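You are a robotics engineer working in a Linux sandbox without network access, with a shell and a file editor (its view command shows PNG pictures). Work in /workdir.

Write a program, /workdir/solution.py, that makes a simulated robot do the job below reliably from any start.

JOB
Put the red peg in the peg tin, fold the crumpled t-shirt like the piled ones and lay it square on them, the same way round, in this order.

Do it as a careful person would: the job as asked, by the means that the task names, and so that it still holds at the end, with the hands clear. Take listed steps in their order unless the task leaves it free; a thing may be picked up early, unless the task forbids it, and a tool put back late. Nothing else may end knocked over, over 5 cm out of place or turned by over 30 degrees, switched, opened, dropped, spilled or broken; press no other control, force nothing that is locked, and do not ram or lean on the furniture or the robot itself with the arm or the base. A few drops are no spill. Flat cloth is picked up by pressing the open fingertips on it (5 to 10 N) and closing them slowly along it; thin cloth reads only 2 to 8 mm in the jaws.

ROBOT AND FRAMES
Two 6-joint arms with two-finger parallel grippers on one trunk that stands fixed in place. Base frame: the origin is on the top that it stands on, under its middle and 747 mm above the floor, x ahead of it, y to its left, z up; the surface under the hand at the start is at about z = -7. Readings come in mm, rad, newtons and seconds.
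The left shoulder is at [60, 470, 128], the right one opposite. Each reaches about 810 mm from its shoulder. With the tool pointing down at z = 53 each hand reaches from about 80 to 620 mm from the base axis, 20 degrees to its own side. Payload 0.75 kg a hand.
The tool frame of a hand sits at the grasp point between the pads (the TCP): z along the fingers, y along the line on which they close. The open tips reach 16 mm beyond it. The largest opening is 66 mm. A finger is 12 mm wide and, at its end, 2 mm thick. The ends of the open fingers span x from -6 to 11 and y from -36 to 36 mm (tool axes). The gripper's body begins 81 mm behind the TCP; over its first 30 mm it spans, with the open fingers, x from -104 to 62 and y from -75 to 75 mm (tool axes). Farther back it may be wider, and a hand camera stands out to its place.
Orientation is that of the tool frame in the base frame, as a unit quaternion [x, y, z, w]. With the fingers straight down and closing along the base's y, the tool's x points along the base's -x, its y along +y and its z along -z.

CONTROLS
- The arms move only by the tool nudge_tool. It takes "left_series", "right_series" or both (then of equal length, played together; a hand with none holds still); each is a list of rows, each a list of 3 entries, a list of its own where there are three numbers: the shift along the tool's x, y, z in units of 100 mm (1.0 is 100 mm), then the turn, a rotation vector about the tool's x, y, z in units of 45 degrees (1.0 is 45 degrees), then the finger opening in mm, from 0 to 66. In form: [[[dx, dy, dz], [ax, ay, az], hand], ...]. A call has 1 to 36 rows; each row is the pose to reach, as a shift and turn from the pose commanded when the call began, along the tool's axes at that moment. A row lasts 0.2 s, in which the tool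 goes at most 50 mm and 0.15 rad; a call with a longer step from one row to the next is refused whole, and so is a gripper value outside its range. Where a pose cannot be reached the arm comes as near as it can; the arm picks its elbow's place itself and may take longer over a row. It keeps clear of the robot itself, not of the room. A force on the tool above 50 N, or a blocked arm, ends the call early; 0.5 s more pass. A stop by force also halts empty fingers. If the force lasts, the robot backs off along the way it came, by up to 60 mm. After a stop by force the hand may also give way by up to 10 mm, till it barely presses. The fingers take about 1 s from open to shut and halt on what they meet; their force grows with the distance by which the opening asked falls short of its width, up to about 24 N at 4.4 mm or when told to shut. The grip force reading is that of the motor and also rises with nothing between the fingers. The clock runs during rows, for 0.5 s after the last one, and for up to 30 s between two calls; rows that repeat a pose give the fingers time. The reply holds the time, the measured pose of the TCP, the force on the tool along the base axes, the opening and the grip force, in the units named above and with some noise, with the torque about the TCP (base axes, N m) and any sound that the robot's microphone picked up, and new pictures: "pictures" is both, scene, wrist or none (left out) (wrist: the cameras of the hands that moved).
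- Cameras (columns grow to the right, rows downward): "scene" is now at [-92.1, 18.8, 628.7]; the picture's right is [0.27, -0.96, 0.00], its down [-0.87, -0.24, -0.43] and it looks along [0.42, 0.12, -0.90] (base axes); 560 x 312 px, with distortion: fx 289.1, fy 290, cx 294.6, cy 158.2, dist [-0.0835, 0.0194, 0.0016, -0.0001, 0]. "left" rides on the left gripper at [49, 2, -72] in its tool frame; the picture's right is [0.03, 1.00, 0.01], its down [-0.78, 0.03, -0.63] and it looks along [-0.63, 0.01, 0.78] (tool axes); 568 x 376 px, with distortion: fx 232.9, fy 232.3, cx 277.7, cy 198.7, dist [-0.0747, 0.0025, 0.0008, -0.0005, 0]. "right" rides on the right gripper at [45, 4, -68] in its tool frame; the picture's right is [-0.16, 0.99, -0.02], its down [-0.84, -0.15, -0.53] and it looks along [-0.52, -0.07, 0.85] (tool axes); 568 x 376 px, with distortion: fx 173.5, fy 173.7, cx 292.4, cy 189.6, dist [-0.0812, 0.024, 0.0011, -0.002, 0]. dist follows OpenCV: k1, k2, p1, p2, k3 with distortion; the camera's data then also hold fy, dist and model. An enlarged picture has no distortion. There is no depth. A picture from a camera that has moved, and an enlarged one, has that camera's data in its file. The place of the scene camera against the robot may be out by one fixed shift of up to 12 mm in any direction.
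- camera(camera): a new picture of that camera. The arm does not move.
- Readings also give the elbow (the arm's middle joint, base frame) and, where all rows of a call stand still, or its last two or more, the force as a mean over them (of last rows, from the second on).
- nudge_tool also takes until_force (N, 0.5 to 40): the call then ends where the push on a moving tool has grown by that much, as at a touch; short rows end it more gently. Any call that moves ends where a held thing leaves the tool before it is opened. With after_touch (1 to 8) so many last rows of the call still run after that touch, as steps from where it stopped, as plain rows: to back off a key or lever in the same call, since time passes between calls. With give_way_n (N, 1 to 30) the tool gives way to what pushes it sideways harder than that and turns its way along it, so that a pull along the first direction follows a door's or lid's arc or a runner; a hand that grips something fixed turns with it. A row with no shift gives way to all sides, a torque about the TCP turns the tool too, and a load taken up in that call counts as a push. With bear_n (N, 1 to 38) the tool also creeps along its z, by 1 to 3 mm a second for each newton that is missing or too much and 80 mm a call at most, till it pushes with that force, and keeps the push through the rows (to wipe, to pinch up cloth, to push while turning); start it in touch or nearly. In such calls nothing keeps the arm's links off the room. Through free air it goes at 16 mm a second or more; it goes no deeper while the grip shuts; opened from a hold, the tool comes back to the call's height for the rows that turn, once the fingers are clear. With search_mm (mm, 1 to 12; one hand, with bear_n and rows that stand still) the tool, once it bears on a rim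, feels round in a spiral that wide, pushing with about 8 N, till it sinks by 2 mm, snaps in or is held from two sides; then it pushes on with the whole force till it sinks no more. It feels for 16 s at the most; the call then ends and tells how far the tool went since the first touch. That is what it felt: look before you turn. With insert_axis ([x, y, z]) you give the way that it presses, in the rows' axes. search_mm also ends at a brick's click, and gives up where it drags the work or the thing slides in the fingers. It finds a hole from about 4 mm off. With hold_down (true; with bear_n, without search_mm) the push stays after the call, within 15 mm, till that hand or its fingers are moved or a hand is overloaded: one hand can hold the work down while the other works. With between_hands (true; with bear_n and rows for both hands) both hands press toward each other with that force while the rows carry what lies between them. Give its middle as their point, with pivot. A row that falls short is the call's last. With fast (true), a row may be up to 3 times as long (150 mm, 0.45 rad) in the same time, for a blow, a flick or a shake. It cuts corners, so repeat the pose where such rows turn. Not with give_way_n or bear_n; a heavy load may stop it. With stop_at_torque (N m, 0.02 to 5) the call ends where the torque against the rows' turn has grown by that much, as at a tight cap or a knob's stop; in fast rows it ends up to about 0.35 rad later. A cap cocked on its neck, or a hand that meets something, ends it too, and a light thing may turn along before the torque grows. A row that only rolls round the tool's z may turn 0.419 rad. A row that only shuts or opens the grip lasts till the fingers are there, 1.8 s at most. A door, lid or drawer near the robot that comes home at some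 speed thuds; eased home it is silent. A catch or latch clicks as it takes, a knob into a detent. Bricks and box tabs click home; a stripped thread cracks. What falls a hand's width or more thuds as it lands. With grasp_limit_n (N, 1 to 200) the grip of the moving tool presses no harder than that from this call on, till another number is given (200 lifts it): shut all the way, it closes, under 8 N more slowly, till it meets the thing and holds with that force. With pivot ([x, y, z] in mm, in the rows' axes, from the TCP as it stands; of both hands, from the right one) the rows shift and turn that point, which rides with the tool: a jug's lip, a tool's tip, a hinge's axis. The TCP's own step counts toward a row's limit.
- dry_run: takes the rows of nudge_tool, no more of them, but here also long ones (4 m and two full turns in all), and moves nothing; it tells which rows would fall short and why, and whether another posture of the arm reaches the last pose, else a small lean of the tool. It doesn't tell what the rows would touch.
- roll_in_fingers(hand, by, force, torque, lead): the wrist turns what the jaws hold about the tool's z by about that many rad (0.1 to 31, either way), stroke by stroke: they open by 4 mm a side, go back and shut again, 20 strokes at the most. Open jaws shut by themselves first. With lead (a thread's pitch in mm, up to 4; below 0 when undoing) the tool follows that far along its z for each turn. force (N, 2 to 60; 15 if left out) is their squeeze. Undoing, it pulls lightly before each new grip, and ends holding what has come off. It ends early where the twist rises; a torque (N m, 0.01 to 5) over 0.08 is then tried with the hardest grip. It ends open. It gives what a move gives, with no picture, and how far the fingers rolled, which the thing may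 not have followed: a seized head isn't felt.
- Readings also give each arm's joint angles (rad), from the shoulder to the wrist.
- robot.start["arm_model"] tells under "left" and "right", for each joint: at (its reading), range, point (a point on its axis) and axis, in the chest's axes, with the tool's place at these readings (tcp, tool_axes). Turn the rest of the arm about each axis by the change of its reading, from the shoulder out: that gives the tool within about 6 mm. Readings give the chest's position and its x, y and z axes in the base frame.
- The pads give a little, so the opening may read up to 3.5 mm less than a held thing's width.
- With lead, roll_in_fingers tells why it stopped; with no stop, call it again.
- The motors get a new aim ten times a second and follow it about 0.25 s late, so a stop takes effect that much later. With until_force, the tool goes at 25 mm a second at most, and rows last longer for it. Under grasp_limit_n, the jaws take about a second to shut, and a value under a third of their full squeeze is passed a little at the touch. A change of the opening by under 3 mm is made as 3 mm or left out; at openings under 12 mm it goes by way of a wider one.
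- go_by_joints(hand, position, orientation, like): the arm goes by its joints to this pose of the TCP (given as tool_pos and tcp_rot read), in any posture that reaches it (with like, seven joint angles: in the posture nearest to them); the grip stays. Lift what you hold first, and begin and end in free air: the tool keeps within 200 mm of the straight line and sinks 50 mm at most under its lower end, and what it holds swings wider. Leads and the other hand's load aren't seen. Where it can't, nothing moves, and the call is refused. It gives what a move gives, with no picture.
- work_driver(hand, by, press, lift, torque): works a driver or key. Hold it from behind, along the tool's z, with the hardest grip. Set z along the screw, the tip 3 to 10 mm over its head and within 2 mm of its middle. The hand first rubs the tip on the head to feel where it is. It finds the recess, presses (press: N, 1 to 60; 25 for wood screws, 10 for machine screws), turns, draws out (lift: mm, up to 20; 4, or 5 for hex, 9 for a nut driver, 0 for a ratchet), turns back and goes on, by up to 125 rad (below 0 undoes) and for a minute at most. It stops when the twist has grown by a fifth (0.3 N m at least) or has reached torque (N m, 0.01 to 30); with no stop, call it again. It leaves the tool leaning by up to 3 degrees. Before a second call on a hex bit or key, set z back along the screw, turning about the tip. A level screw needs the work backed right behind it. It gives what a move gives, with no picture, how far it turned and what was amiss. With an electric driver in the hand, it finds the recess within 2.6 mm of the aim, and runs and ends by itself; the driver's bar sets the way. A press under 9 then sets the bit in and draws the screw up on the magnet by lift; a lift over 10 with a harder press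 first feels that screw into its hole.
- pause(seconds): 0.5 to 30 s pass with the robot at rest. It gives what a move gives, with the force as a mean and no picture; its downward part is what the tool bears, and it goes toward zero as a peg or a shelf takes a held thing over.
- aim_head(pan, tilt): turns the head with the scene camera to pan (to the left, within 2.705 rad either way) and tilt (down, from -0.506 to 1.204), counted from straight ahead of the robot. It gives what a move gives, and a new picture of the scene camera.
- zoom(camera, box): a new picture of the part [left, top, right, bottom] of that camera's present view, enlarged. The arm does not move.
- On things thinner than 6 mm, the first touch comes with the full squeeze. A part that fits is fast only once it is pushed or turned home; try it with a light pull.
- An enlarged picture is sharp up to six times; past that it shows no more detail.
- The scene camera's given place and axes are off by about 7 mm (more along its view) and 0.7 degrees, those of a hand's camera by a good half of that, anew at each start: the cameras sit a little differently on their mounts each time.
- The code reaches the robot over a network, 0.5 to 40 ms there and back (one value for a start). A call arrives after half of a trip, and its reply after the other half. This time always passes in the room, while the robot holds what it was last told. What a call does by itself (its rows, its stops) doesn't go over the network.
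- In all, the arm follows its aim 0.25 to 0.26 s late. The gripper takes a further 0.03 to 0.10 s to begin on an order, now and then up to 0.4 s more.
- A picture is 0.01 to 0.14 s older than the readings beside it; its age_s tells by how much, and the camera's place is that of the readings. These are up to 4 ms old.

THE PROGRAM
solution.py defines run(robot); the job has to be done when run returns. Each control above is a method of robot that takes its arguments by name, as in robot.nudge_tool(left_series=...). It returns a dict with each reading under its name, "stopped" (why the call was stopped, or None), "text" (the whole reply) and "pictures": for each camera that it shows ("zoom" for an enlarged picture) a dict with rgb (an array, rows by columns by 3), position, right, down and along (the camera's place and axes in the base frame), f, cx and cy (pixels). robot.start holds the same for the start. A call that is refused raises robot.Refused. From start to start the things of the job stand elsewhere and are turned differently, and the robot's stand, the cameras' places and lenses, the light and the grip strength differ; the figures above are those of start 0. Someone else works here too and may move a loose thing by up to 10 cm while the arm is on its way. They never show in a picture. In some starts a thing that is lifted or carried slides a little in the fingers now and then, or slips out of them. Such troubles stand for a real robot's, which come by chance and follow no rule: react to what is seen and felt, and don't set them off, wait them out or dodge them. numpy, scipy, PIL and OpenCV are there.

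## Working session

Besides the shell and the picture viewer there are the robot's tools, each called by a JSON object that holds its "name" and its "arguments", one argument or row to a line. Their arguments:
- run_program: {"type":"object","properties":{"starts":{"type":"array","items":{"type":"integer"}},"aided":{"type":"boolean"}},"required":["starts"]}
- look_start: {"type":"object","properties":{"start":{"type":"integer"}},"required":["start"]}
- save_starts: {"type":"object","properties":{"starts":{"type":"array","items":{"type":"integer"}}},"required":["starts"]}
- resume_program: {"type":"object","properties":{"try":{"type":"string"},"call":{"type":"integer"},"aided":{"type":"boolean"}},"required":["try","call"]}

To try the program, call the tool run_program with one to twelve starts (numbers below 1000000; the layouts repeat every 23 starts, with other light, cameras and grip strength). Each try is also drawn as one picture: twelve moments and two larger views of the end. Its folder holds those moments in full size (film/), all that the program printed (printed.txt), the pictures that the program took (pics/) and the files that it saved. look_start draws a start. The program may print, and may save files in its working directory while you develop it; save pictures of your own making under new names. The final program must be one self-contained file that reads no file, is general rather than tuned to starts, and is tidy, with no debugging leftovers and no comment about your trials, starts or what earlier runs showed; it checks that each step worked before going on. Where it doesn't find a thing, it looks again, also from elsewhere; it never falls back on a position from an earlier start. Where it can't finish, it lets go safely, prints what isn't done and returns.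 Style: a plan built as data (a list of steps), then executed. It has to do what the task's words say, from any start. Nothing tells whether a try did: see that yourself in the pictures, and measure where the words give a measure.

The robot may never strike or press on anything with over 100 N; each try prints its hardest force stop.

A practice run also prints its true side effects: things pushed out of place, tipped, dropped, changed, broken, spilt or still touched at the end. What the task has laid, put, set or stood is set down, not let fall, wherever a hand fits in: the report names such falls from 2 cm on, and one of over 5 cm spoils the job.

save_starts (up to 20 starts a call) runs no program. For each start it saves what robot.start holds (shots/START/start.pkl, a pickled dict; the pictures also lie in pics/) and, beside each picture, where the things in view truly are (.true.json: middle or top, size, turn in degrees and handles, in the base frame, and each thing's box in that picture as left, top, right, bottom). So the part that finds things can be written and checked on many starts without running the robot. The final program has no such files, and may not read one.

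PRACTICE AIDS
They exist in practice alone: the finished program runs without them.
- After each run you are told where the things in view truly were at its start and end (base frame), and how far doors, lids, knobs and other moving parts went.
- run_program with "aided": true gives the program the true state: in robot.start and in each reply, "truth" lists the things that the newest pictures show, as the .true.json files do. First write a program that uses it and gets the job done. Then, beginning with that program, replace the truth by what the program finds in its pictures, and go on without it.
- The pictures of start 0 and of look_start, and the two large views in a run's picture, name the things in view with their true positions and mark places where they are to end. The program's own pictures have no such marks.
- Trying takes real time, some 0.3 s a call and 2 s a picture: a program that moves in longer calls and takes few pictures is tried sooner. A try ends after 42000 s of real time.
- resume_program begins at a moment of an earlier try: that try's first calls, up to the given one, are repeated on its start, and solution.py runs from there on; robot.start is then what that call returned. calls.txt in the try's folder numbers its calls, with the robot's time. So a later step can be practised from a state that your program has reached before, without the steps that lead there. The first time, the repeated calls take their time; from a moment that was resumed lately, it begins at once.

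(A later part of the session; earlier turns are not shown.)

View /workdir/tmp/v.png

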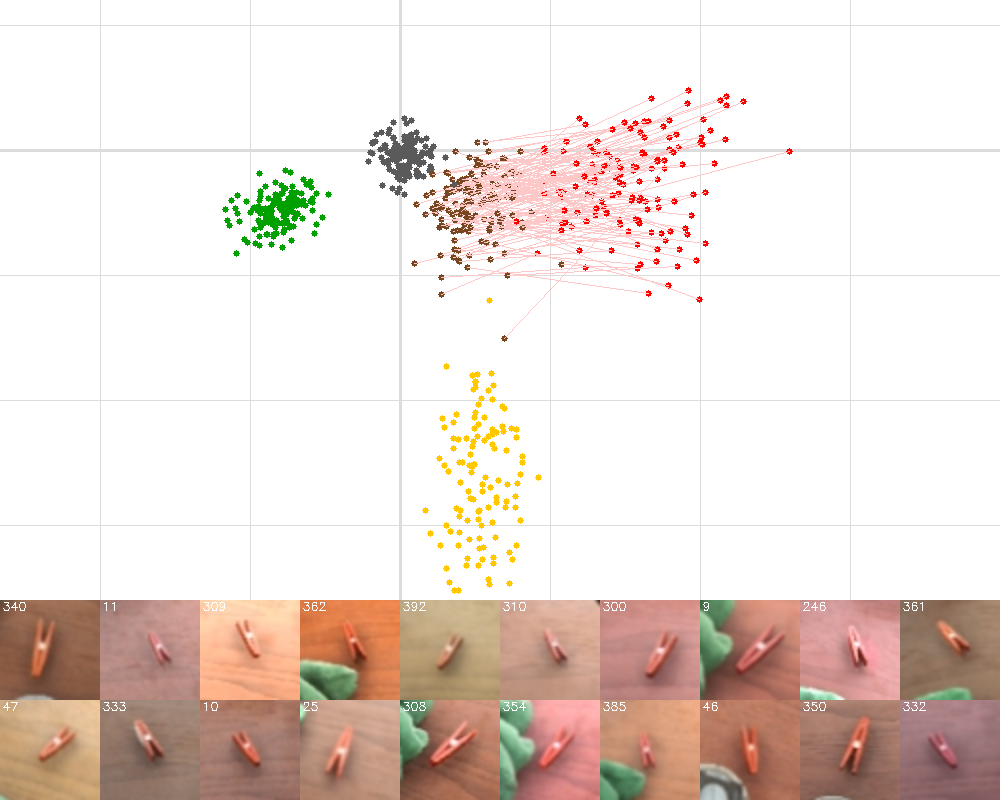

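```bash
cd /workdir; ls; wc -l src/* dev/*
```

```text
__pycache__
aims
dev
ev.py
ev2.py
ev3.py
ev4.py
ev5.py
mk.sh
mk0.sh
mont.py
moved.py
pics
queue
runs
shots
solution.py
src
st.py
start0
tmp
    8 src/00_head.py
  201 src/10_motion.py
  106 src/20_camera.py
  171 src/30_things.py
  227 src/40_job.py
  104 src/50_spread.py
  114 src/60_fold.py
   84 dev/dbg.py
  111 dev/dbg0.py
   13 dev/e1.py
   23 dev/e10.py
   30 dev/e11.py
   23 dev/e12.py
    5 dev/e2.py
   13 dev/e3.py
   27 dev/e4.py
   20 dev/e5.py
   14 dev/e6.py
   14 dev/e7.py
   22 dev/e8.py
   18 dev/e9.py
   17 dev/f1.py
    5 dev/f2.py
    5 dev/f3.py
  129 dev/lib0.py
 1504 total
```

```bash
cd /workdir; cat src/00_head.py src/10_motion.py src/20_camera.py
```

```text
"""Put the red peg in its tin, fold the crumpled t-shirt and lay it on the pile."""

from collections import namedtuple

import cv2
import numpy as np
from scipy.optimize import least_squares
from scipy.spatial.transform import Rotation


# ---------------------------------------------------------------- geometry

HANDS = ("left", "right")
SIDE = {"left": 1.0, "right": -1.0}
UP = np.array([0.0, 0.0, 1.0])
FINGERS_DOWN = Rotation.from_quat([0, 1, 0, 0])
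TIP = 16.0  # from the TCP to the fingertips
WIDE = 66.0  # largest opening
ROW_S = 0.2
SAG = 0.02  # mm that a hand hangs below its aim, for each mm from the shoulder
SPRING_LEVER = 540.0  # at this distance from the shoulder the arm gives 1 mm to a newton
# Balls (x, y, z, radius) that enclose a hand, from its fingertips in tool axes, and the trunk with its head.
HAND_BALLS = np.array([(0, 62, -112, 22), (0, -62, -112, 22), (-72, 0, -125, 36), (62, 0, -95, 30),
                       (0, 0, -60, 22), (0, 0, -150, 45), (0, 0, -216, 48)], float)
TRUNK_BALLS = np.array([(-0.146 * z, 0, z, 28 if z < 600 else 70) for z in range(30, 631, 30)])


class Trouble(Exception):
    """A step did not work."""


def vec(*values):
    return np.array(values, float)


def unit(v):
    v = np.asarray(v, float)
    return v / max(np.linalg.norm(v), 1e-9)


def at(xy, z):
    return vec(xy[0], xy[1], z)


def heading(v):
    return np.degrees(np.arctan2(v[1], v[0]))


def direction(degrees):
    return vec(np.cos(np.radians(degrees)), np.sin(np.radians(degrees)))


def wrap(degrees, period=360.0):
    return (degrees + period / 2) % period - period / 2


def turn(yaw):
    return Rotation.from_euler("z", yaw, degrees=True)


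def pointing(yaw, lean=0.0, toward=None):
    """Fingers down, closing across the heading `yaw`, with the tips leaned to the heading `toward`."""
    d = direction(yaw if toward is None else toward)
    tilt = Rotation.from_rotvec(np.radians(lean) * vec(d[1], -d[0], 0))
    return tilt * turn(yaw) * FINGERS_DOWN


def trunk_gap(tip, rot):
    """The room between the trunk and a hand in this pose."""
    apart = np.linalg.norm((tip + rot.apply(HAND_BALLS[:, :3]))[:, None] - TRUNK_BALLS[:, :3], axis=-1)
    return (apart - HAND_BALLS[:, 3:] - TRUNK_BALLS[:, 3]).min()


# ---------------------------------------------------------------- arms

Way = namedtuple("Way", "tip rot opening", defaults=(None, None, None))
Posture = namedtuple("Posture", "stretch roll bend spin")


class Arms:
    """Moves the fingertips through poses given in the base frame."""

    def __init__(self, robot):
        self.robot = robot
        self.reading = robot.start
        self.shoulder, self.links, self.aim = {}, {}, {}
        self.offset = {hand: np.zeros(3) for hand in HANDS}
        for hand in HANDS:
            model = robot.start["arm_model"][hand]
            chain = np.array([model["point"][i] for i in (1, 3, 5)] + [model["tcp"]])
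            self.shoulder[hand] = chain[0] + robot.start["chest position"]
            self.links[hand] = np.linalg.norm(np.diff(chain, axis=0), axis=1)
            self.aim[hand] = Way(self.tip(hand), self.rot(hand), min(self.opening(hand), WIDE))

    def rot(self, hand):
        return Rotation.from_quat(self.reading[hand + "_tcp_rot"])

    def tip(self, hand):
        return self.reading[hand + "_tool_pos"] + TIP * self.rot(hand).apply(UP) + self.offset[hand]

    def correct(self, hand, shift):
        """Take note that the fingertips lie this far from where they are read."""
        self.offset[hand] = self.offset[hand] + shift
        self.aim[hand] = self.aim[hand]._replace(tip=self.aim[hand].tip + shift)

    def opening(self, hand):
        return self.reading[hand + "_opening"]

    def bearing(self, hand, point):
        """Heading from the shoulder to a point."""
        return heading(np.asarray(point[:2]) - self.shoulder[hand][:2])

    def posture(self, hand, tip, rot):
        """Stretch of the arm (1 is straight) and its wrist angles in a pose, elbow up."""
        upper, fore, palm = self.links[hand]
        _, across, along = rot.as_matrix().T
        wrist = tip - (palm + TIP) * along - self.shoulder[hand]
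        span = np.linalg.norm(wrist)
        out = unit(at(wrist, 0))
        hinge = np.cross(UP, out)
        rise = np.arcsin(wrist[2] / span) + np.arccos(
            np.clip((upper**2 + span**2 - fore**2) / (2 * upper * span), -1, 1))
        forearm = unit(wrist - upper * (np.cos(rise) * out + np.sin(rise) * UP))
        axis = unit(np.cross(forearm, along))
        return Posture(span / (upper + fore),
                       np.arctan2(np.cross(hinge, axis) @ forearm, hinge @ axis),
                       np.arccos(np.clip(forearm @ along, -1, 1)),
                       np.arctan2(np.cross(axis, across) @ along, axis @ across))

    def reaches(self, hand, tip, rot):
        p = self.posture(hand, self.upheld(hand, Way(tip)).tip, rot)
        return p.stretch < 0.98 and abs(p.roll) < 1.8 and 0.3 < p.bend < 2.05 and abs(p.spin) < 2.8

    def leaning(self, hand, tip, yaw=None, least=0.0):
        """The pose with the smallest lean away from the shoulder that reaches `tip`."""
        tip = np.asarray(tip, float)
        toward = self.bearing(hand, tip)
        for lean in np.arange(least, 100, 2.0):
            rot = pointing(toward if yaw is None else yaw, lean, toward)
            if self.reaches(hand, tip, rot):
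                return Way(tip, rot)
        raise Trouble(f"the {hand} hand cannot reach {np.round(tip)}")

    def upheld(self, hand, way):
        """The aim that ends up at `way`, given that the arm sags."""
        if way.tip is None:
            return way
        return way._replace(tip=way.tip + SAG * np.linalg.norm((way.tip - self.shoulder[hand])[:2]) * UP)

    def move(self, ways, speed=220.0, **options):
        """Go through waypoints ({hand: Way or list of Ways}); unset fields stay as they are."""
        ways = {h: w if isinstance(w, list) else [w] for h, w in ways.items()}
        now = {h: self.aim[h] for h in ways}
        rows = []
        for leg in zip(*ways.values()):
            goal = {h: Way(*(old if new is None else new for old, new in zip(now[h], w)))
                    for h, w in zip(ways, leg)}
            shift = {h: goal[h].tip - now[h].tip for h in ways}
            twist = {h: (goal[h].rot * now[h].rot.inv()).as_rotvec() for h in ways}
            count = max(1, *(int(np.ceil(max(np.linalg.norm(shift[h]) / (speed * ROW_S),
                                             np.linalg.norm(twist[h]) / 0.145))) for h in ways))
            rows += [{h: Way(now[h].tip + part * shift[h],
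                             Rotation.from_rotvec(part * twist[h]) * now[h].rot, goal[h].opening)
                      for h in ways} for part in np.arange(1, count + 1) / count]
            now = rows[-1]
        for first in range(0, len(rows), 36):
            if not self.play(rows[first:first + 36], **options):
                return False
        return True

    def play(self, rows, **options):
        """One call of nudge_tool; True if it ran to its end."""
        series = {}
        for hand in rows[0]:
            back = self.aim[hand].rot.inv()
            series[hand + "_series"] = [
                [((back.apply(w.tip - self.aim[hand].tip - TIP * w.rot.apply(UP)) + TIP * UP) / 100).tolist(),
                 ((back * w.rot).as_rotvec() / (np.pi / 4)).tolist(), float(w.opening)]
                for w in (row[hand] for row in rows)]
        self.reading = self.robot.nudge_tool(**series, **options)
        text = self.reading["text"]
        whole = not self.reading["stopped"] and "out of reach" not in text
        for hand, last in rows[-1].items():
            if whole:
                self.aim[hand] = last
            elif "on the row's line" in text:
                start = self.aim[hand].tip
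                line = unit(last.tip - start)
                self.aim[hand] = last._replace(tip=start + line * ((self.tip(hand) - start) @ line))
            else:
                self.aim[hand] = Way(self.tip(hand), self.rot(hand), last.opening)
        return whole

    def grip(self, hands, opening):
        self.move({h: Way(opening=opening) for h in hands})

    def lag(self, hand):
        """How far the fingertips rest from where they were sent."""
        return self.tip(hand) - self.aim[hand].tip

    def bear(self, hand, rows=7, slide=np.zeros(3), force=5.0):
        """Creep down until the hand presses with this force, sliding on the way if asked."""
        start = self.aim[hand]
        self.play([{hand: start._replace(tip=start.tip + slide * (i + 1) / rows)} for i in range(rows)],
                  bear_n=force, insert_axis=start.rot.inv().apply(-UP).tolist())
        lever = np.linalg.norm((self.tip(hand) - self.shoulder[hand])[:2])
        sunk = self.reading[hand + "_contact_force"][2] * (lever / SPRING_LEVER) ** 2
        self.aim[hand] = self.aim[hand]._replace(tip=at(self.aim[hand].tip, self.tip(hand)[2] - sunk))


# ---------------------------------------------------------------- cameras

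class Picture:
    """A picture with its camera; `error` shifts (mm) and turns (rad) the camera in its own axes."""

    def __init__(self, data, error=np.zeros(6)):
        self.data, self.rgb = data, data["rgb"]
        axes = np.array([data["right"], data["down"], data["along"]], float).T
        self.position = data["position"] + axes @ error[:3]
        self.axes = axes @ Rotation.from_rotvec(error[3:6]).as_matrix()
        self.focal = vec(data["f"], data.get("fy", data["f"]))
        self.centre = vec(data["cx"], data["cy"])
        self.radial = data.get("dist", (0, 0))[:2]

    def bulge(self, flat):
        r2 = np.minimum((flat**2).sum(-1, keepdims=True), 5.0)
        return 1 + self.radial[0] * r2 + self.radial[1] * r2**2

    def project(self, points):
        local = (points - self.position) @ self.axes
        flat = local[..., :2] / np.maximum(local[..., 2:], 1.0)
        return self.centre + self.focal * flat * self.bulge(flat)

    def ray(self, pixels):
        flat = seen = (pixels - self.centre) / self.focal
        for _ in range(8):
            flat = seen / self.bulge(flat)
        return flat @ self.axes[:, :2].T + self.axes[:, 2]

    def on_level(self, pixels, z):
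        """Where (x, y) the rays of these pixels meet the level `z`."""
        ray = self.ray(pixels)
        return self.position[:2] + ray[..., :2] * (z - self.position[2]) / np.minimum(ray[..., 2:], -1e-3)


def find_fingertips(picture, tip, rot):
    """The pixel where the dark wedge of the shut fingers ends, and how well it fits (0 to 1)."""
    _, across, along = rot.as_matrix().T

    def wedge(length, margin=0):
        half = 1.5 + 0.48 * length
        outline = tip + np.array([1.5 * across, half * across - length * along,
                                  -half * across - length * along, -1.5 * across])
        pixels = picture.project(outline) - picture.project(tip) + 100
        mask = cv2.fillPoly(np.zeros((201, 201), np.uint8), [np.round(pixels * 16).astype(np.int32)], 1, shift=4)
        return cv2.dilate(mask, disc(margin)) > 0

    red = channels(picture)[0]
    dark, light = np.percentile(red, (4, 70))
    finger = np.clip(2 * (light - red) / max(light - dark, 0.1) - 0.5, 0, 1)
    inner, ring = wedge(28), wedge(22, 12) & ~wedge(60)
    _, fit, _, pixel = cv2.minMaxLoc(cv2.filter2D(finger, -1, inner / inner.sum() - ring / ring.sum()))
    return vec(*pixel), fit


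def channels(picture):
    """Logarithms of red, green and blue, whose differences do not change with the light."""
    return cv2.split(np.log(cv2.GaussianBlur(picture.rgb.astype(np.float32), (0, 0), 0.8) + 8))


def disc(radius):
    return cv2.getStructuringElement(cv2.MORPH_ELLIPSE, (2 * radius + 1,) * 2)


def patches(mask):
    """Outer outlines (column, row) of the patches of a mask, largest first."""
    found = cv2.findContours(mask.astype(np.uint8), cv2.RETR_EXTERNAL, cv2.CHAIN_APPROX_NONE)[0]
    return [c[:, 0] for c in sorted(found, key=cv2.contourArea, reverse=True)]


def filled(shape, outlines):
    return cv2.fillPoly(np.zeros(shape, np.uint8), outlines, 1)


def area(outline):
    return cv2.contourArea(outline.astype(np.float32))


def depth_in(outline, point):
    """How far a point lies inside an outline; below 0 outside."""
    return cv2.pointPolygonTest(outline.astype(np.float32), (float(point[0]), float(point[1])), True)


class Box(namedtuple("Box", "centre yaw length width", defaults=(0.0, 0.0))):
    """A rectangle on the table; its own axes run along `yaw` and to the left of it."""

    @classmethod
    def around(cls, outline):
        centre, (a, b), angle = cv2.minAreaRect(outline.astype(np.float32))
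        return cls(vec(*centre), wrap(angle if a >= b else angle + 90, 180), max(a, b), min(a, b))

    @property
    def axes(self):
        return np.array([direction(self.yaw), direction(self.yaw + 90)])

    @property
    def outline(self):
        return self.centre + vec((1, 1), (-1, 1), (-1, -1), (1, -1)) * (self.length / 2, self.width / 2) @ self.axes

    def point(self, along, across):
        return self.centre + vec(along, across) @ self.axes

    def local(self, points):
        return (points - self.centre) @ self.axes.T
```

```bash
cd /workdir; cat src/30_things.py src/40_job.py
```

```text
# ---------------------------------------------------------------- things on the table

GRID = 1.5  # mm to a cell of the view from above
PEG_SIZE = (70.0, 20.0)
TIN_HEIGHT, PILE_HEIGHT, BASKET_HEIGHT, PEG_HEIGHT = 34.0, 41.0, 74.0, 16.0


class View:
    """A region ((x, y) low and high) of the table as one picture shows it."""

    def __init__(self, picture, region, table):
        self.picture, self.table, self.low = picture, table, vec(*region[0])
        self.xy = np.dstack(np.meshgrid(*(np.arange(a, b, GRID) for a, b in zip(*region)), indexing="ij"))
        self.red, self.green, self.blue = channels(picture)
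        rows, columns = self.red.shape
        seen = picture.on_level(np.dstack(np.meshgrid(np.arange(columns), np.arange(rows))), table)
        self.within = ((seen > region[0]) & (seen < region[1])).all(-1)

    def above(self, image, height):
        """An image of the picture's size, seen from above as if it all lay at this height."""
        points = np.dstack([self.xy, np.full(self.xy.shape[:2], self.table + height)])
        return cv2.remap(image.astype(np.float32), self.picture.project(points).astype(np.float32),
                         None, cv2.INTER_LINEAR)

    def footprints(self, mask, *heights):
        """Outlines (x, y) of the masked things, whose sides are upright between these heights."""
        cells = np.all([self.above(mask, height) > 0.5 for height in heights], axis=0)
        return [self.low + GRID * patch[:, ::-1] for patch in patches(cells)]

    def standing_out(self, tint, by):
        """Convex patches that have this much more of a tint than the table."""
        mask = self.within & (tint > np.median(tint[self.within]) + by)
        gap = disc(int(np.ceil(self.picture.focal[0] / 160)))
        mask = cv2.morphologyEx(mask.astype(np.uint8), cv2.MORPH_CLOSE, gap)
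        return filled(mask.shape, [cv2.convexHull(patch) for patch in patches(mask)])

    def patch_like(self, tint, size, *heights):
        """Outline of the most tinted patch of about this length and width, or None."""
        def misfit(outline):
            return np.linalg.norm(vec(*Box.around(outline)[2:]) - size)

        found = [outline for by in (1.2, 0.9, 0.7, 0.55, 0.42, 0.3, 0.22, 0.15)
                 for outline in self.footprints(self.standing_out(tint, by), *heights)[:3]]
        found = [outline for outline in found if misfit(outline) < 0.22 * size[0]]
        return min((o for o in found if depth_in(o, found[0].mean(0)) > 0), key=misfit, default=None)

    def cloth(self):
        """Pixels of the green shirts, with their prints."""
        over_red, over_both = self.green - self.red, 2 * self.green - self.red - self.blue
        mask = self.within & (over_red > 0.2) & (over_both > 0.25)
        if mask.any():
            mask = ((over_red > max(0.5 * np.median(over_red[mask]) - 0.09, 0.06))
                    & (over_both > 0.6 * np.median(over_both[mask]) - 0.14) & (self.green > self.blue - 0.12))
        return filled(mask.shape, patches(cv2.morphologyEx(mask.astype(np.uint8), cv2.MORPH_OPEN, disc(1))))


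def find_peg(view):
    """The peg-sized bar that is reddest against its surroundings, or None."""
    red, green, blue = (c - np.median(c[view.within]) for c in (view.red, view.green, view.blue))
    redness = red - green + 0.25 * (blue - green) + 0.4 * np.clip(red, -0.4, 0.25)
    redness = view.above(np.clip(redness, 0, 0.6), 0.6 * PEG_HEIGHT)
    cells = np.dstack(np.mgrid[-36:37, -36:37]) * GRID
    best, peg = 0.08, None
    for yaw in range(0, 180, 5):
        beyond = (np.abs(Box(0, yaw).local(cells)) - vec(*PEG_SIZE) / 2).max(-1)
        inner, ring = np.clip(0.5 - beyond / 4, 0, 1), (beyond > 3) & (beyond < 13)
        _, fit, _, (column, row) = cv2.minMaxLoc(cv2.filter2D(redness, -1, inner / inner.sum() - 1.3 * ring / ring.sum()))
        if fit > best:
            best, peg = fit, Box(view.xy[row, column], yaw, *PEG_SIZE)
    find_peg.best = best  # DEV
    return peg


def find_tin(view):
    outline = view.patch_like(1.6 * view.green - view.blue, (141, 76), 0, TIN_HEIGHT + 1)
    return None if outline is None else Box.around(outline)


def free_place_in(view, tin):
    """A place in the tin, away from the blue pegs that lie there already."""
    local = tin.local(view.xy)
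    inside = (np.abs(local) < vec(tin.length, tin.width) / 2).all(-1)
    taken = inside & (view.above(view.blue - view.red, PEG_HEIGHT) > 0.1)
    return tin.point(*(-np.clip(local[taken].mean(0), (-14, -10), (14, 10)))) if taken.any() else tin.centre


def find_basket(view):
    outlines = view.footprints(view.standing_out(view.blue - view.cloth(), 0.45), BASKET_HEIGHT)
    return outlines[0] if outlines else None


def find_pile(view):
    for outline in view.footprints(view.cloth(), 8, PILE_HEIGHT - 6):
        box = Box.around(outline)
        if 190 < box.length < 290 and 150 < box.width < 240 and area(outline) > 0.85 * box.length * box.width:
            return box
    return None


def loose_cloth(view, pile, *heights):
    """Outlines of the cloth that is not the pile."""
    mask = view.cloth()
    grown = pile._replace(length=pile.length + 22, width=pile.width + 18).outline
    corners = view.picture.project(np.array([at(xy, view.table + z) for xy in grown for z in (5, PILE_HEIGHT)]))
    cv2.fillPoly(mask, [cv2.convexHull(corners.astype(np.int32))], 0)
    return [outline for outline in view.footprints(mask, *heights) if area(outline) > 500]


def find_print(view, outline, height):
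    """The middle of the pale print on the chest within this outline, or None."""
    cells = np.round((outline - view.low) / GRID).astype(np.int32)[:, ::-1]
    inside = cv2.erode(filled(view.xy.shape[:2], [cells]), disc(10)) > 0
    if not inside.any():
        return None
    tint, light = view.above(view.red - view.blue, height), view.above(view.red, height)
    pale = inside & (tint > np.median(tint[inside]) + 0.12) & (light > np.median(light[inside]) + 0.2)
    pale = cv2.morphologyEx(pale.astype(np.uint8), cv2.MORPH_OPEN, disc(1))
    groups = [(pale & filled(pale.shape, [patch])) > 0 for patch in patches(cv2.dilate(pale, disc(10)))]
    ink = view.xy[max(groups, key=np.sum, default=pale > 0)]
    return ink.mean(0) if len(ink) * GRID**2 > 2000 else None


def extent(points, start, end, share=50):
    """How far points (place, reach) typically reach between two places; nan where there are none."""
    slices = [points[(points[:, 0] >= a) & (points[:, 0] < a + 5), 1] for a in np.arange(start, end, 5)]
    reaches = [s.max() for s in slices if s.size]
    return np.percentile(reaches, share) if reaches else np.nan


class Shape:
    """Cloth in the axes of a frame: u from the collar toward the hem, v to the left."""

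    def __init__(self, outlines, frame):
        self.points = frame.local(np.vstack(outlines))

    def side(self, hand, start, end, share=50):
        """How far the cloth reaches to one side between two values of u."""
        return extent(self.points * (1, SIDE[hand]), start, end, share)

    def end(self, way, start, end, share=50):
        """The u of the far (way 1) or near (way -1) end between two values of v."""
        return way * extent(self.points[:, ::-1] * (1, way), min(start, end), max(start, end), share)

    def corner(self, hand):
        """The u of a far corner and how far it lies to its side, from the edges that meet there."""
        end, out = self.points[np.argmax(self.points @ direction(SIDE[hand] * 40))] * (1, SIDE[hand])
        for _ in range(2):
            end = self.end(1, SIDE[hand] * (out - 45), SIDE[hand] * (out - 12))
            out = self.side(hand, end - 45, end - 12)
        return end, out


def tips_of(outline, reach=45.0):
    """Corners that stick out of an outline, as (point, outward direction, angle in degrees)."""
    way = np.r_[0, np.cumsum(np.linalg.norm(np.diff(outline, axis=0), axis=1))]
    line = np.column_stack([np.interp(np.arange(0, way[-1], 2.0), way, c) for c in outline.T])
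    span = int(reach / 2)
    before, after = np.roll(line, span, axis=0) - line, np.roll(line, -span, axis=0) - line
    angle = np.abs(wrap(heading(before.T) - heading(after.T)))
    tips = []
    for i in np.argsort(angle):
        inward = unit(before[i] + after[i])
        if (angle[i] < 130 and depth_in(outline, line[i] + 10 * inward) > 0
                and all(np.linalg.norm(line[i] - tip.point) > 0.8 * reach for tip in tips)):
            tips.append(Tip(line[i], -inward, angle[i]))
    return tips


Tip = namedtuple("Tip", "point outward angle")


# ---------------------------------------------------------------- looking and handling

HEAD = (0.0, 1.19)  # pan and tilt that show the whole table
OTHER_HEADS = ((0.5, 1.1), (-0.5, 1.1), (0.0, 0.9))
TABLE = ((-140, -380), (590, 380))
PEG_REGION = ((20, -380), (520, 240))
BASKET_REGION = ((150, 150), (590, 650))
SIGHTINGS = {"left": ((500, 170), (380, 60), (230, -15), (210, 190)),
             "right": ((500, -200), (360, -60), (230, 15), (150, -230))}
BARE_SPOTS = ((450, 150), (500, 200), (400, 50), (320, -20), (370, 230))


class Job:
    """What the robot knows of the room, and the moves that the steps share."""

    def __init__(self, robot):
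        self.robot, self.arms = robot, Arms(robot)
        self.camera_error = np.zeros(6)
        self.head = self.overview = None
        self.table = -5.0
        self.tin = self.pile = self.basket = self.shirt = None

    def turn_head(self, head):
        if head != self.head:
            self.head = head
            self.overview = self.robot.aim_head(pan=head[0], tilt=head[1])["pictures"]["scene"]

    def picture_of(self, points):
        """An enlarged picture that takes in these points."""
        pixels = Picture(self.overview, self.camera_error).project(np.array(points, float))
        low, high, whole = pixels.min(0), pixels.max(0), vec(*self.overview["rgb"].shape[1::-1])
        size = whole * np.clip(((high - low) / whole).max(), 1 / 6, 0.99)
        corner = np.clip((low + high - size) / 2, 0, whole - size - 0.01)
        zoom = self.robot.zoom(camera="scene", box=np.r_[corner, corner + size].tolist())
        return Picture(zoom["pictures"]["zoom"], self.camera_error)

    def view(self, region, head=HEAD):
        self.turn_head(head)
        xs, ys = zip(*region)
        return View(self.picture_of([(x, y, self.table + 10) for x in xs for y in ys]), region, self.table)

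    def seek(self, name, find, region):
        """Find a thing in a region; failing that, look again with the hands away and the head turned."""
        thing = find(self.view(region))
        for head in (HEAD,) + OTHER_HEADS:
            if thing is None:
                self.park()
                thing = find(self.view(TABLE, head))
        if thing is None:
            raise Trouble(f"cannot see {name}")
        return thing

    def above(self, xy, height):
        return at(xy, self.table + height)

    def park(self, hands=HANDS):
        """Raise the hands and take them to the sides, out of the view."""
        arms = self.arms
        arms.move({h: [arms.leaning(h, at(arms.aim[h].tip, max(arms.aim[h].tip[2], 150))),
                       arms.leaning(h, (300, SIDE[h] * 440, 190))] for h in hands})

    def hover(self, ways, height, clearance=60.0):
        """Bring the fingertips down to `height` over the given poses, making up for the arms' lag."""
        arms = self.arms
        if not arms.move({h: [w._replace(tip=w.tip + (height + clearance) * UP), Way(w.tip + (height + 10) * UP)]
                          for h, w in ways.items()}):
            raise Trouble("a hand did not get to its place")
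        arms.move({h: Way(w.tip + height * UP - arms.lag(h), arms.aim[h].rot * arms.rot(h).inv() * arms.aim[h].rot)
                   for h, w in ways.items()})

    def lower(self, hand, height):
        """Sink gently to this height over the table, or until something is met; gives the height reached."""
        arms = self.arms
        for _ in range(2):
            left = arms.tip(hand)[2] - self.table - height
            if left > 1.5:
                arms.move({hand: Way(arms.aim[hand].tip - left * UP)}, speed=25, until_force=6)
        return arms.tip(hand)[2] - self.table

    def pinch(self, ways, thickness=(0, 0)):
        """Press the open fingertips on the cloth and shut them; a hand that gets too thin a bite tries again."""
        arms, least, todo = self.arms, dict(zip(HANDS, thickness)), ways
        for tilt in (0, 4, -4):
            if tilt:
                for hand in todo:
                    arms.bear(hand)
                arms.move({h: Way(opening=w.opening) for h, w in todo.items()})
            self.hover({h: w._replace(rot=w.rot * Rotation.from_euler("x", -SIDE[h] * tilt, degrees=True))
                        for h, w in todo.items()}, 8, 20 if tilt else 60)
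            for hand in todo:
                arms.bear(hand, rows=V.get('rows', 7), force=V.get('force', 5))
            log('   tilt', [np.degrees(np.arcsin(arms.rot(h).as_matrix()[2, 1])).round(1) for h in todo])  # DEV
            if V.get('two'):  # DEV
                arms.move({h: Way(opening=0.6 * w.opening) for h, w in todo.items()})  # DEV
                for hand in todo: arms.bear(hand, rows=6, force=V.get('force', 5))  # DEV
            if V.get('slow'): arms.move({h: [Way(opening=o) for o in np.linspace(w.opening, 0, 9)[1:]] for h, w in todo.items()})  # DEV
            else: arms.grip(todo, 0)
            arms.move({h: Way(arms.aim[h].tip + 28 * UP) for h in todo}, speed=60)
            log('   bite', tilt, {h: arms.opening(h) for h in todo})  # DEV
            todo = {h: w for h, w in todo.items() if arms.opening(h) < least[h]}
            if not todo:
                break
        self.check_hold(ways)

    def check_hold(self, hands, least=0.6):
        for hand in hands:
            if self.arms.opening(hand) < least:
                raise Trouble(f"the {hand} hand has no hold")

    def guide(self, ways, **options):
        """Go through waypoints, making up for the arms' sag."""
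        return self.arms.move({h: [self.arms.upheld(h, way) for way in ways[h]] for h in ways}, **options)

    def carry(self, ways, **options):
        """Move with something in the hands and check that it is still there."""
        arrived = self.guide(ways, **options)
        self.check_hold(ways)
        if not arrived:
            raise Trouble("a move was cut short")


def around(xy, reach):
    return xy - reach, xy + reach


# ---------------------------------------------------------------- steps: getting ready

def calibrate(job):
    """Sight the shut fingertips to learn how far camera and arms are out, then feel for the table."""
    arms, sights = job.arms, []
    job.turn_head(HEAD)
    arms.grip(HANDS, 0)
    job.park()
    for hand, spots in SIGHTINGS.items():
        for i, spot in enumerate(spots):
            sight = at(spot, 120) - job.overview["position"]
            slant = np.degrees(np.arccos(-unit(sight)[2]))
            rot = pointing(heading(sight) - SIDE[hand] * 20 * (i % 2), max(54 - slant, 0), heading(sight) + 180)
            arms.move({hand: Way(at(spot, 120), rot)})
            tip = arms.tip(hand)
            picture = job.picture_of([tip + (x, y, 0) for x in (-55, 55) for y in (-55, 55)])
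            pixel, fit = find_fingertips(picture, tip, arms.rot(hand))
            if fit > 0.5:
                sights.append((HANDS.index(hand), tip, picture.data, pixel))
        job.park([hand])

    def misses(x):
        return np.array([Picture(data, x[:6]).on_level(pixel, tip[2]) - tip[:2] - x[6:].reshape(2, 2)[k]
                         for k, tip, data, pixel in sights]).reshape(-1, 2)

    usual = vec(9, 9, 11, 0.012, 0.012, 0.012, 4, 2, 4, 2)
    error = least_squares(lambda x: np.r_[misses(x).ravel() / 2, x / usual], 0 * usual, x_scale=usual, loss="soft_l1").x
    if (np.linalg.norm(misses(error), axis=1) < 6).sum() < 5:
        raise Trouble("the fingertips were not seen clearly")
    job.camera_error = error[:6]
    for hand, shift in zip(HANDS, error[6:].reshape(2, 2)):
        arms.correct(hand, at(shift, 0))

    view = job.view(TABLE)
    things = view.footprints(view.cloth(), 0) + [box.outline for box in (find_peg(view), find_tin(view)) if box]
    job.basket = find_basket(job.view(BASKET_REGION))
    things += [job.basket] if job.basket is not None else []
    spot = min(BARE_SPOTS, key=lambda xy: max((depth_in(thing, xy) for thing in things), default=0))
    job.hover({"left": Way(job.above(spot, 0), pointing(arms.bearing("left", spot)))}, 20, 110)
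    arms.bear("left", rows=16)
    if abs(arms.tip("left")[2] - job.table) > 17:
        raise Trouble("the table was not felt where it should be")
    job.table = arms.tip("left")[2]
    job.park(["left"])


# ---------------------------------------------------------------- steps: the peg

def peg_holds(job, peg, place):
    """A hand and its orientations to take the peg, to carry it and to lay it lengthwise in the tin."""
    tilts = sorted(((lean, cant) for lean in range(0, 41, 5) for cant in range(-20, 21, 5)),
                   key=lambda tilt: tilt[0] + 3 * abs(tilt[1]))
    for lean, cant in tilts:
        for hand in ("right", "left"):
            def rots(xy, axis):
                yaws = sorted((axis, axis + 180), key=lambda yaw: abs(wrap(yaw - job.arms.bearing(hand, xy) / 2)))
                poses = [turn(yaw) * Rotation.from_euler("x", cant, degrees=True) * pointing(0, lean) for yaw in yaws]
                return [rot for rot in poses if all(job.arms.reaches(hand, job.above(xy, z), rot) for z in (0, 150))]

            take, lay = rots(peg.centre, peg.yaw), rots(place, job.tin.yaw)
            if take and lay:
                return hand, take[0], job.arms.leaning(hand, job.above(place, 150)).rot, lay[0]
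    raise Trouble("the red peg is out of reach")


def stow_peg(job):
    """Set the red peg down in the tin."""
    arms = job.arms
    if peg_is_stowed(job):
        return
    peg = job.seek("the red peg", find_peg, PEG_REGION)
    hand, take, bring, lay = peg_holds(job, peg, job.tin.centre)
    arms.move({hand: Way(job.above(peg.centre, 150), take, 46)})
    again = find_peg(job.view(around(peg.centre, 150)))
    if again and np.linalg.norm(again.centre - peg.centre) > 20:
        raise Trouble("the red peg has moved")
    job.hover({hand: Way(job.above(peg.centre, 0))}, 24, 20)
    if job.lower(hand, 3) > PEG_HEIGHT - 4:
        raise Trouble("the fingers came down on something")
    arms.grip([hand], 0)
    job.check_hold([hand], 8)
    grasp_height = arms.tip(hand)[2] - job.table
    job.carry({hand: [Way(job.above(peg.centre, 110)), Way(job.above(job.tin.centre, 150), bring), Way(rot=lay)]})

    view = job.view(around(job.tin.centre, 170))
    job.tin = find_tin(view) or job.tin
    place = job.above(free_place_in(view, job.tin), grasp_height)
    job.hover({hand: Way(place)}, TIN_HEIGHT + 8, 30)
    job.lower(hand, grasp_height + 5)
    arms.grip([hand], arms.opening(hand) + 10)
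    arms.move({hand: Way(arms.aim[hand].tip + 80 * UP)})
    job.park([hand])
    if not peg_is_stowed(job):
        raise Trouble("the red peg is not in the tin")


def peg_is_stowed(job):
    job.tin = job.seek("the peg tin", find_tin, PEG_REGION)
    peg = find_peg(job.view(around(job.tin.centre, 110)))
    return peg is not None and depth_in(job.tin.outline, peg.centre) > 8
```

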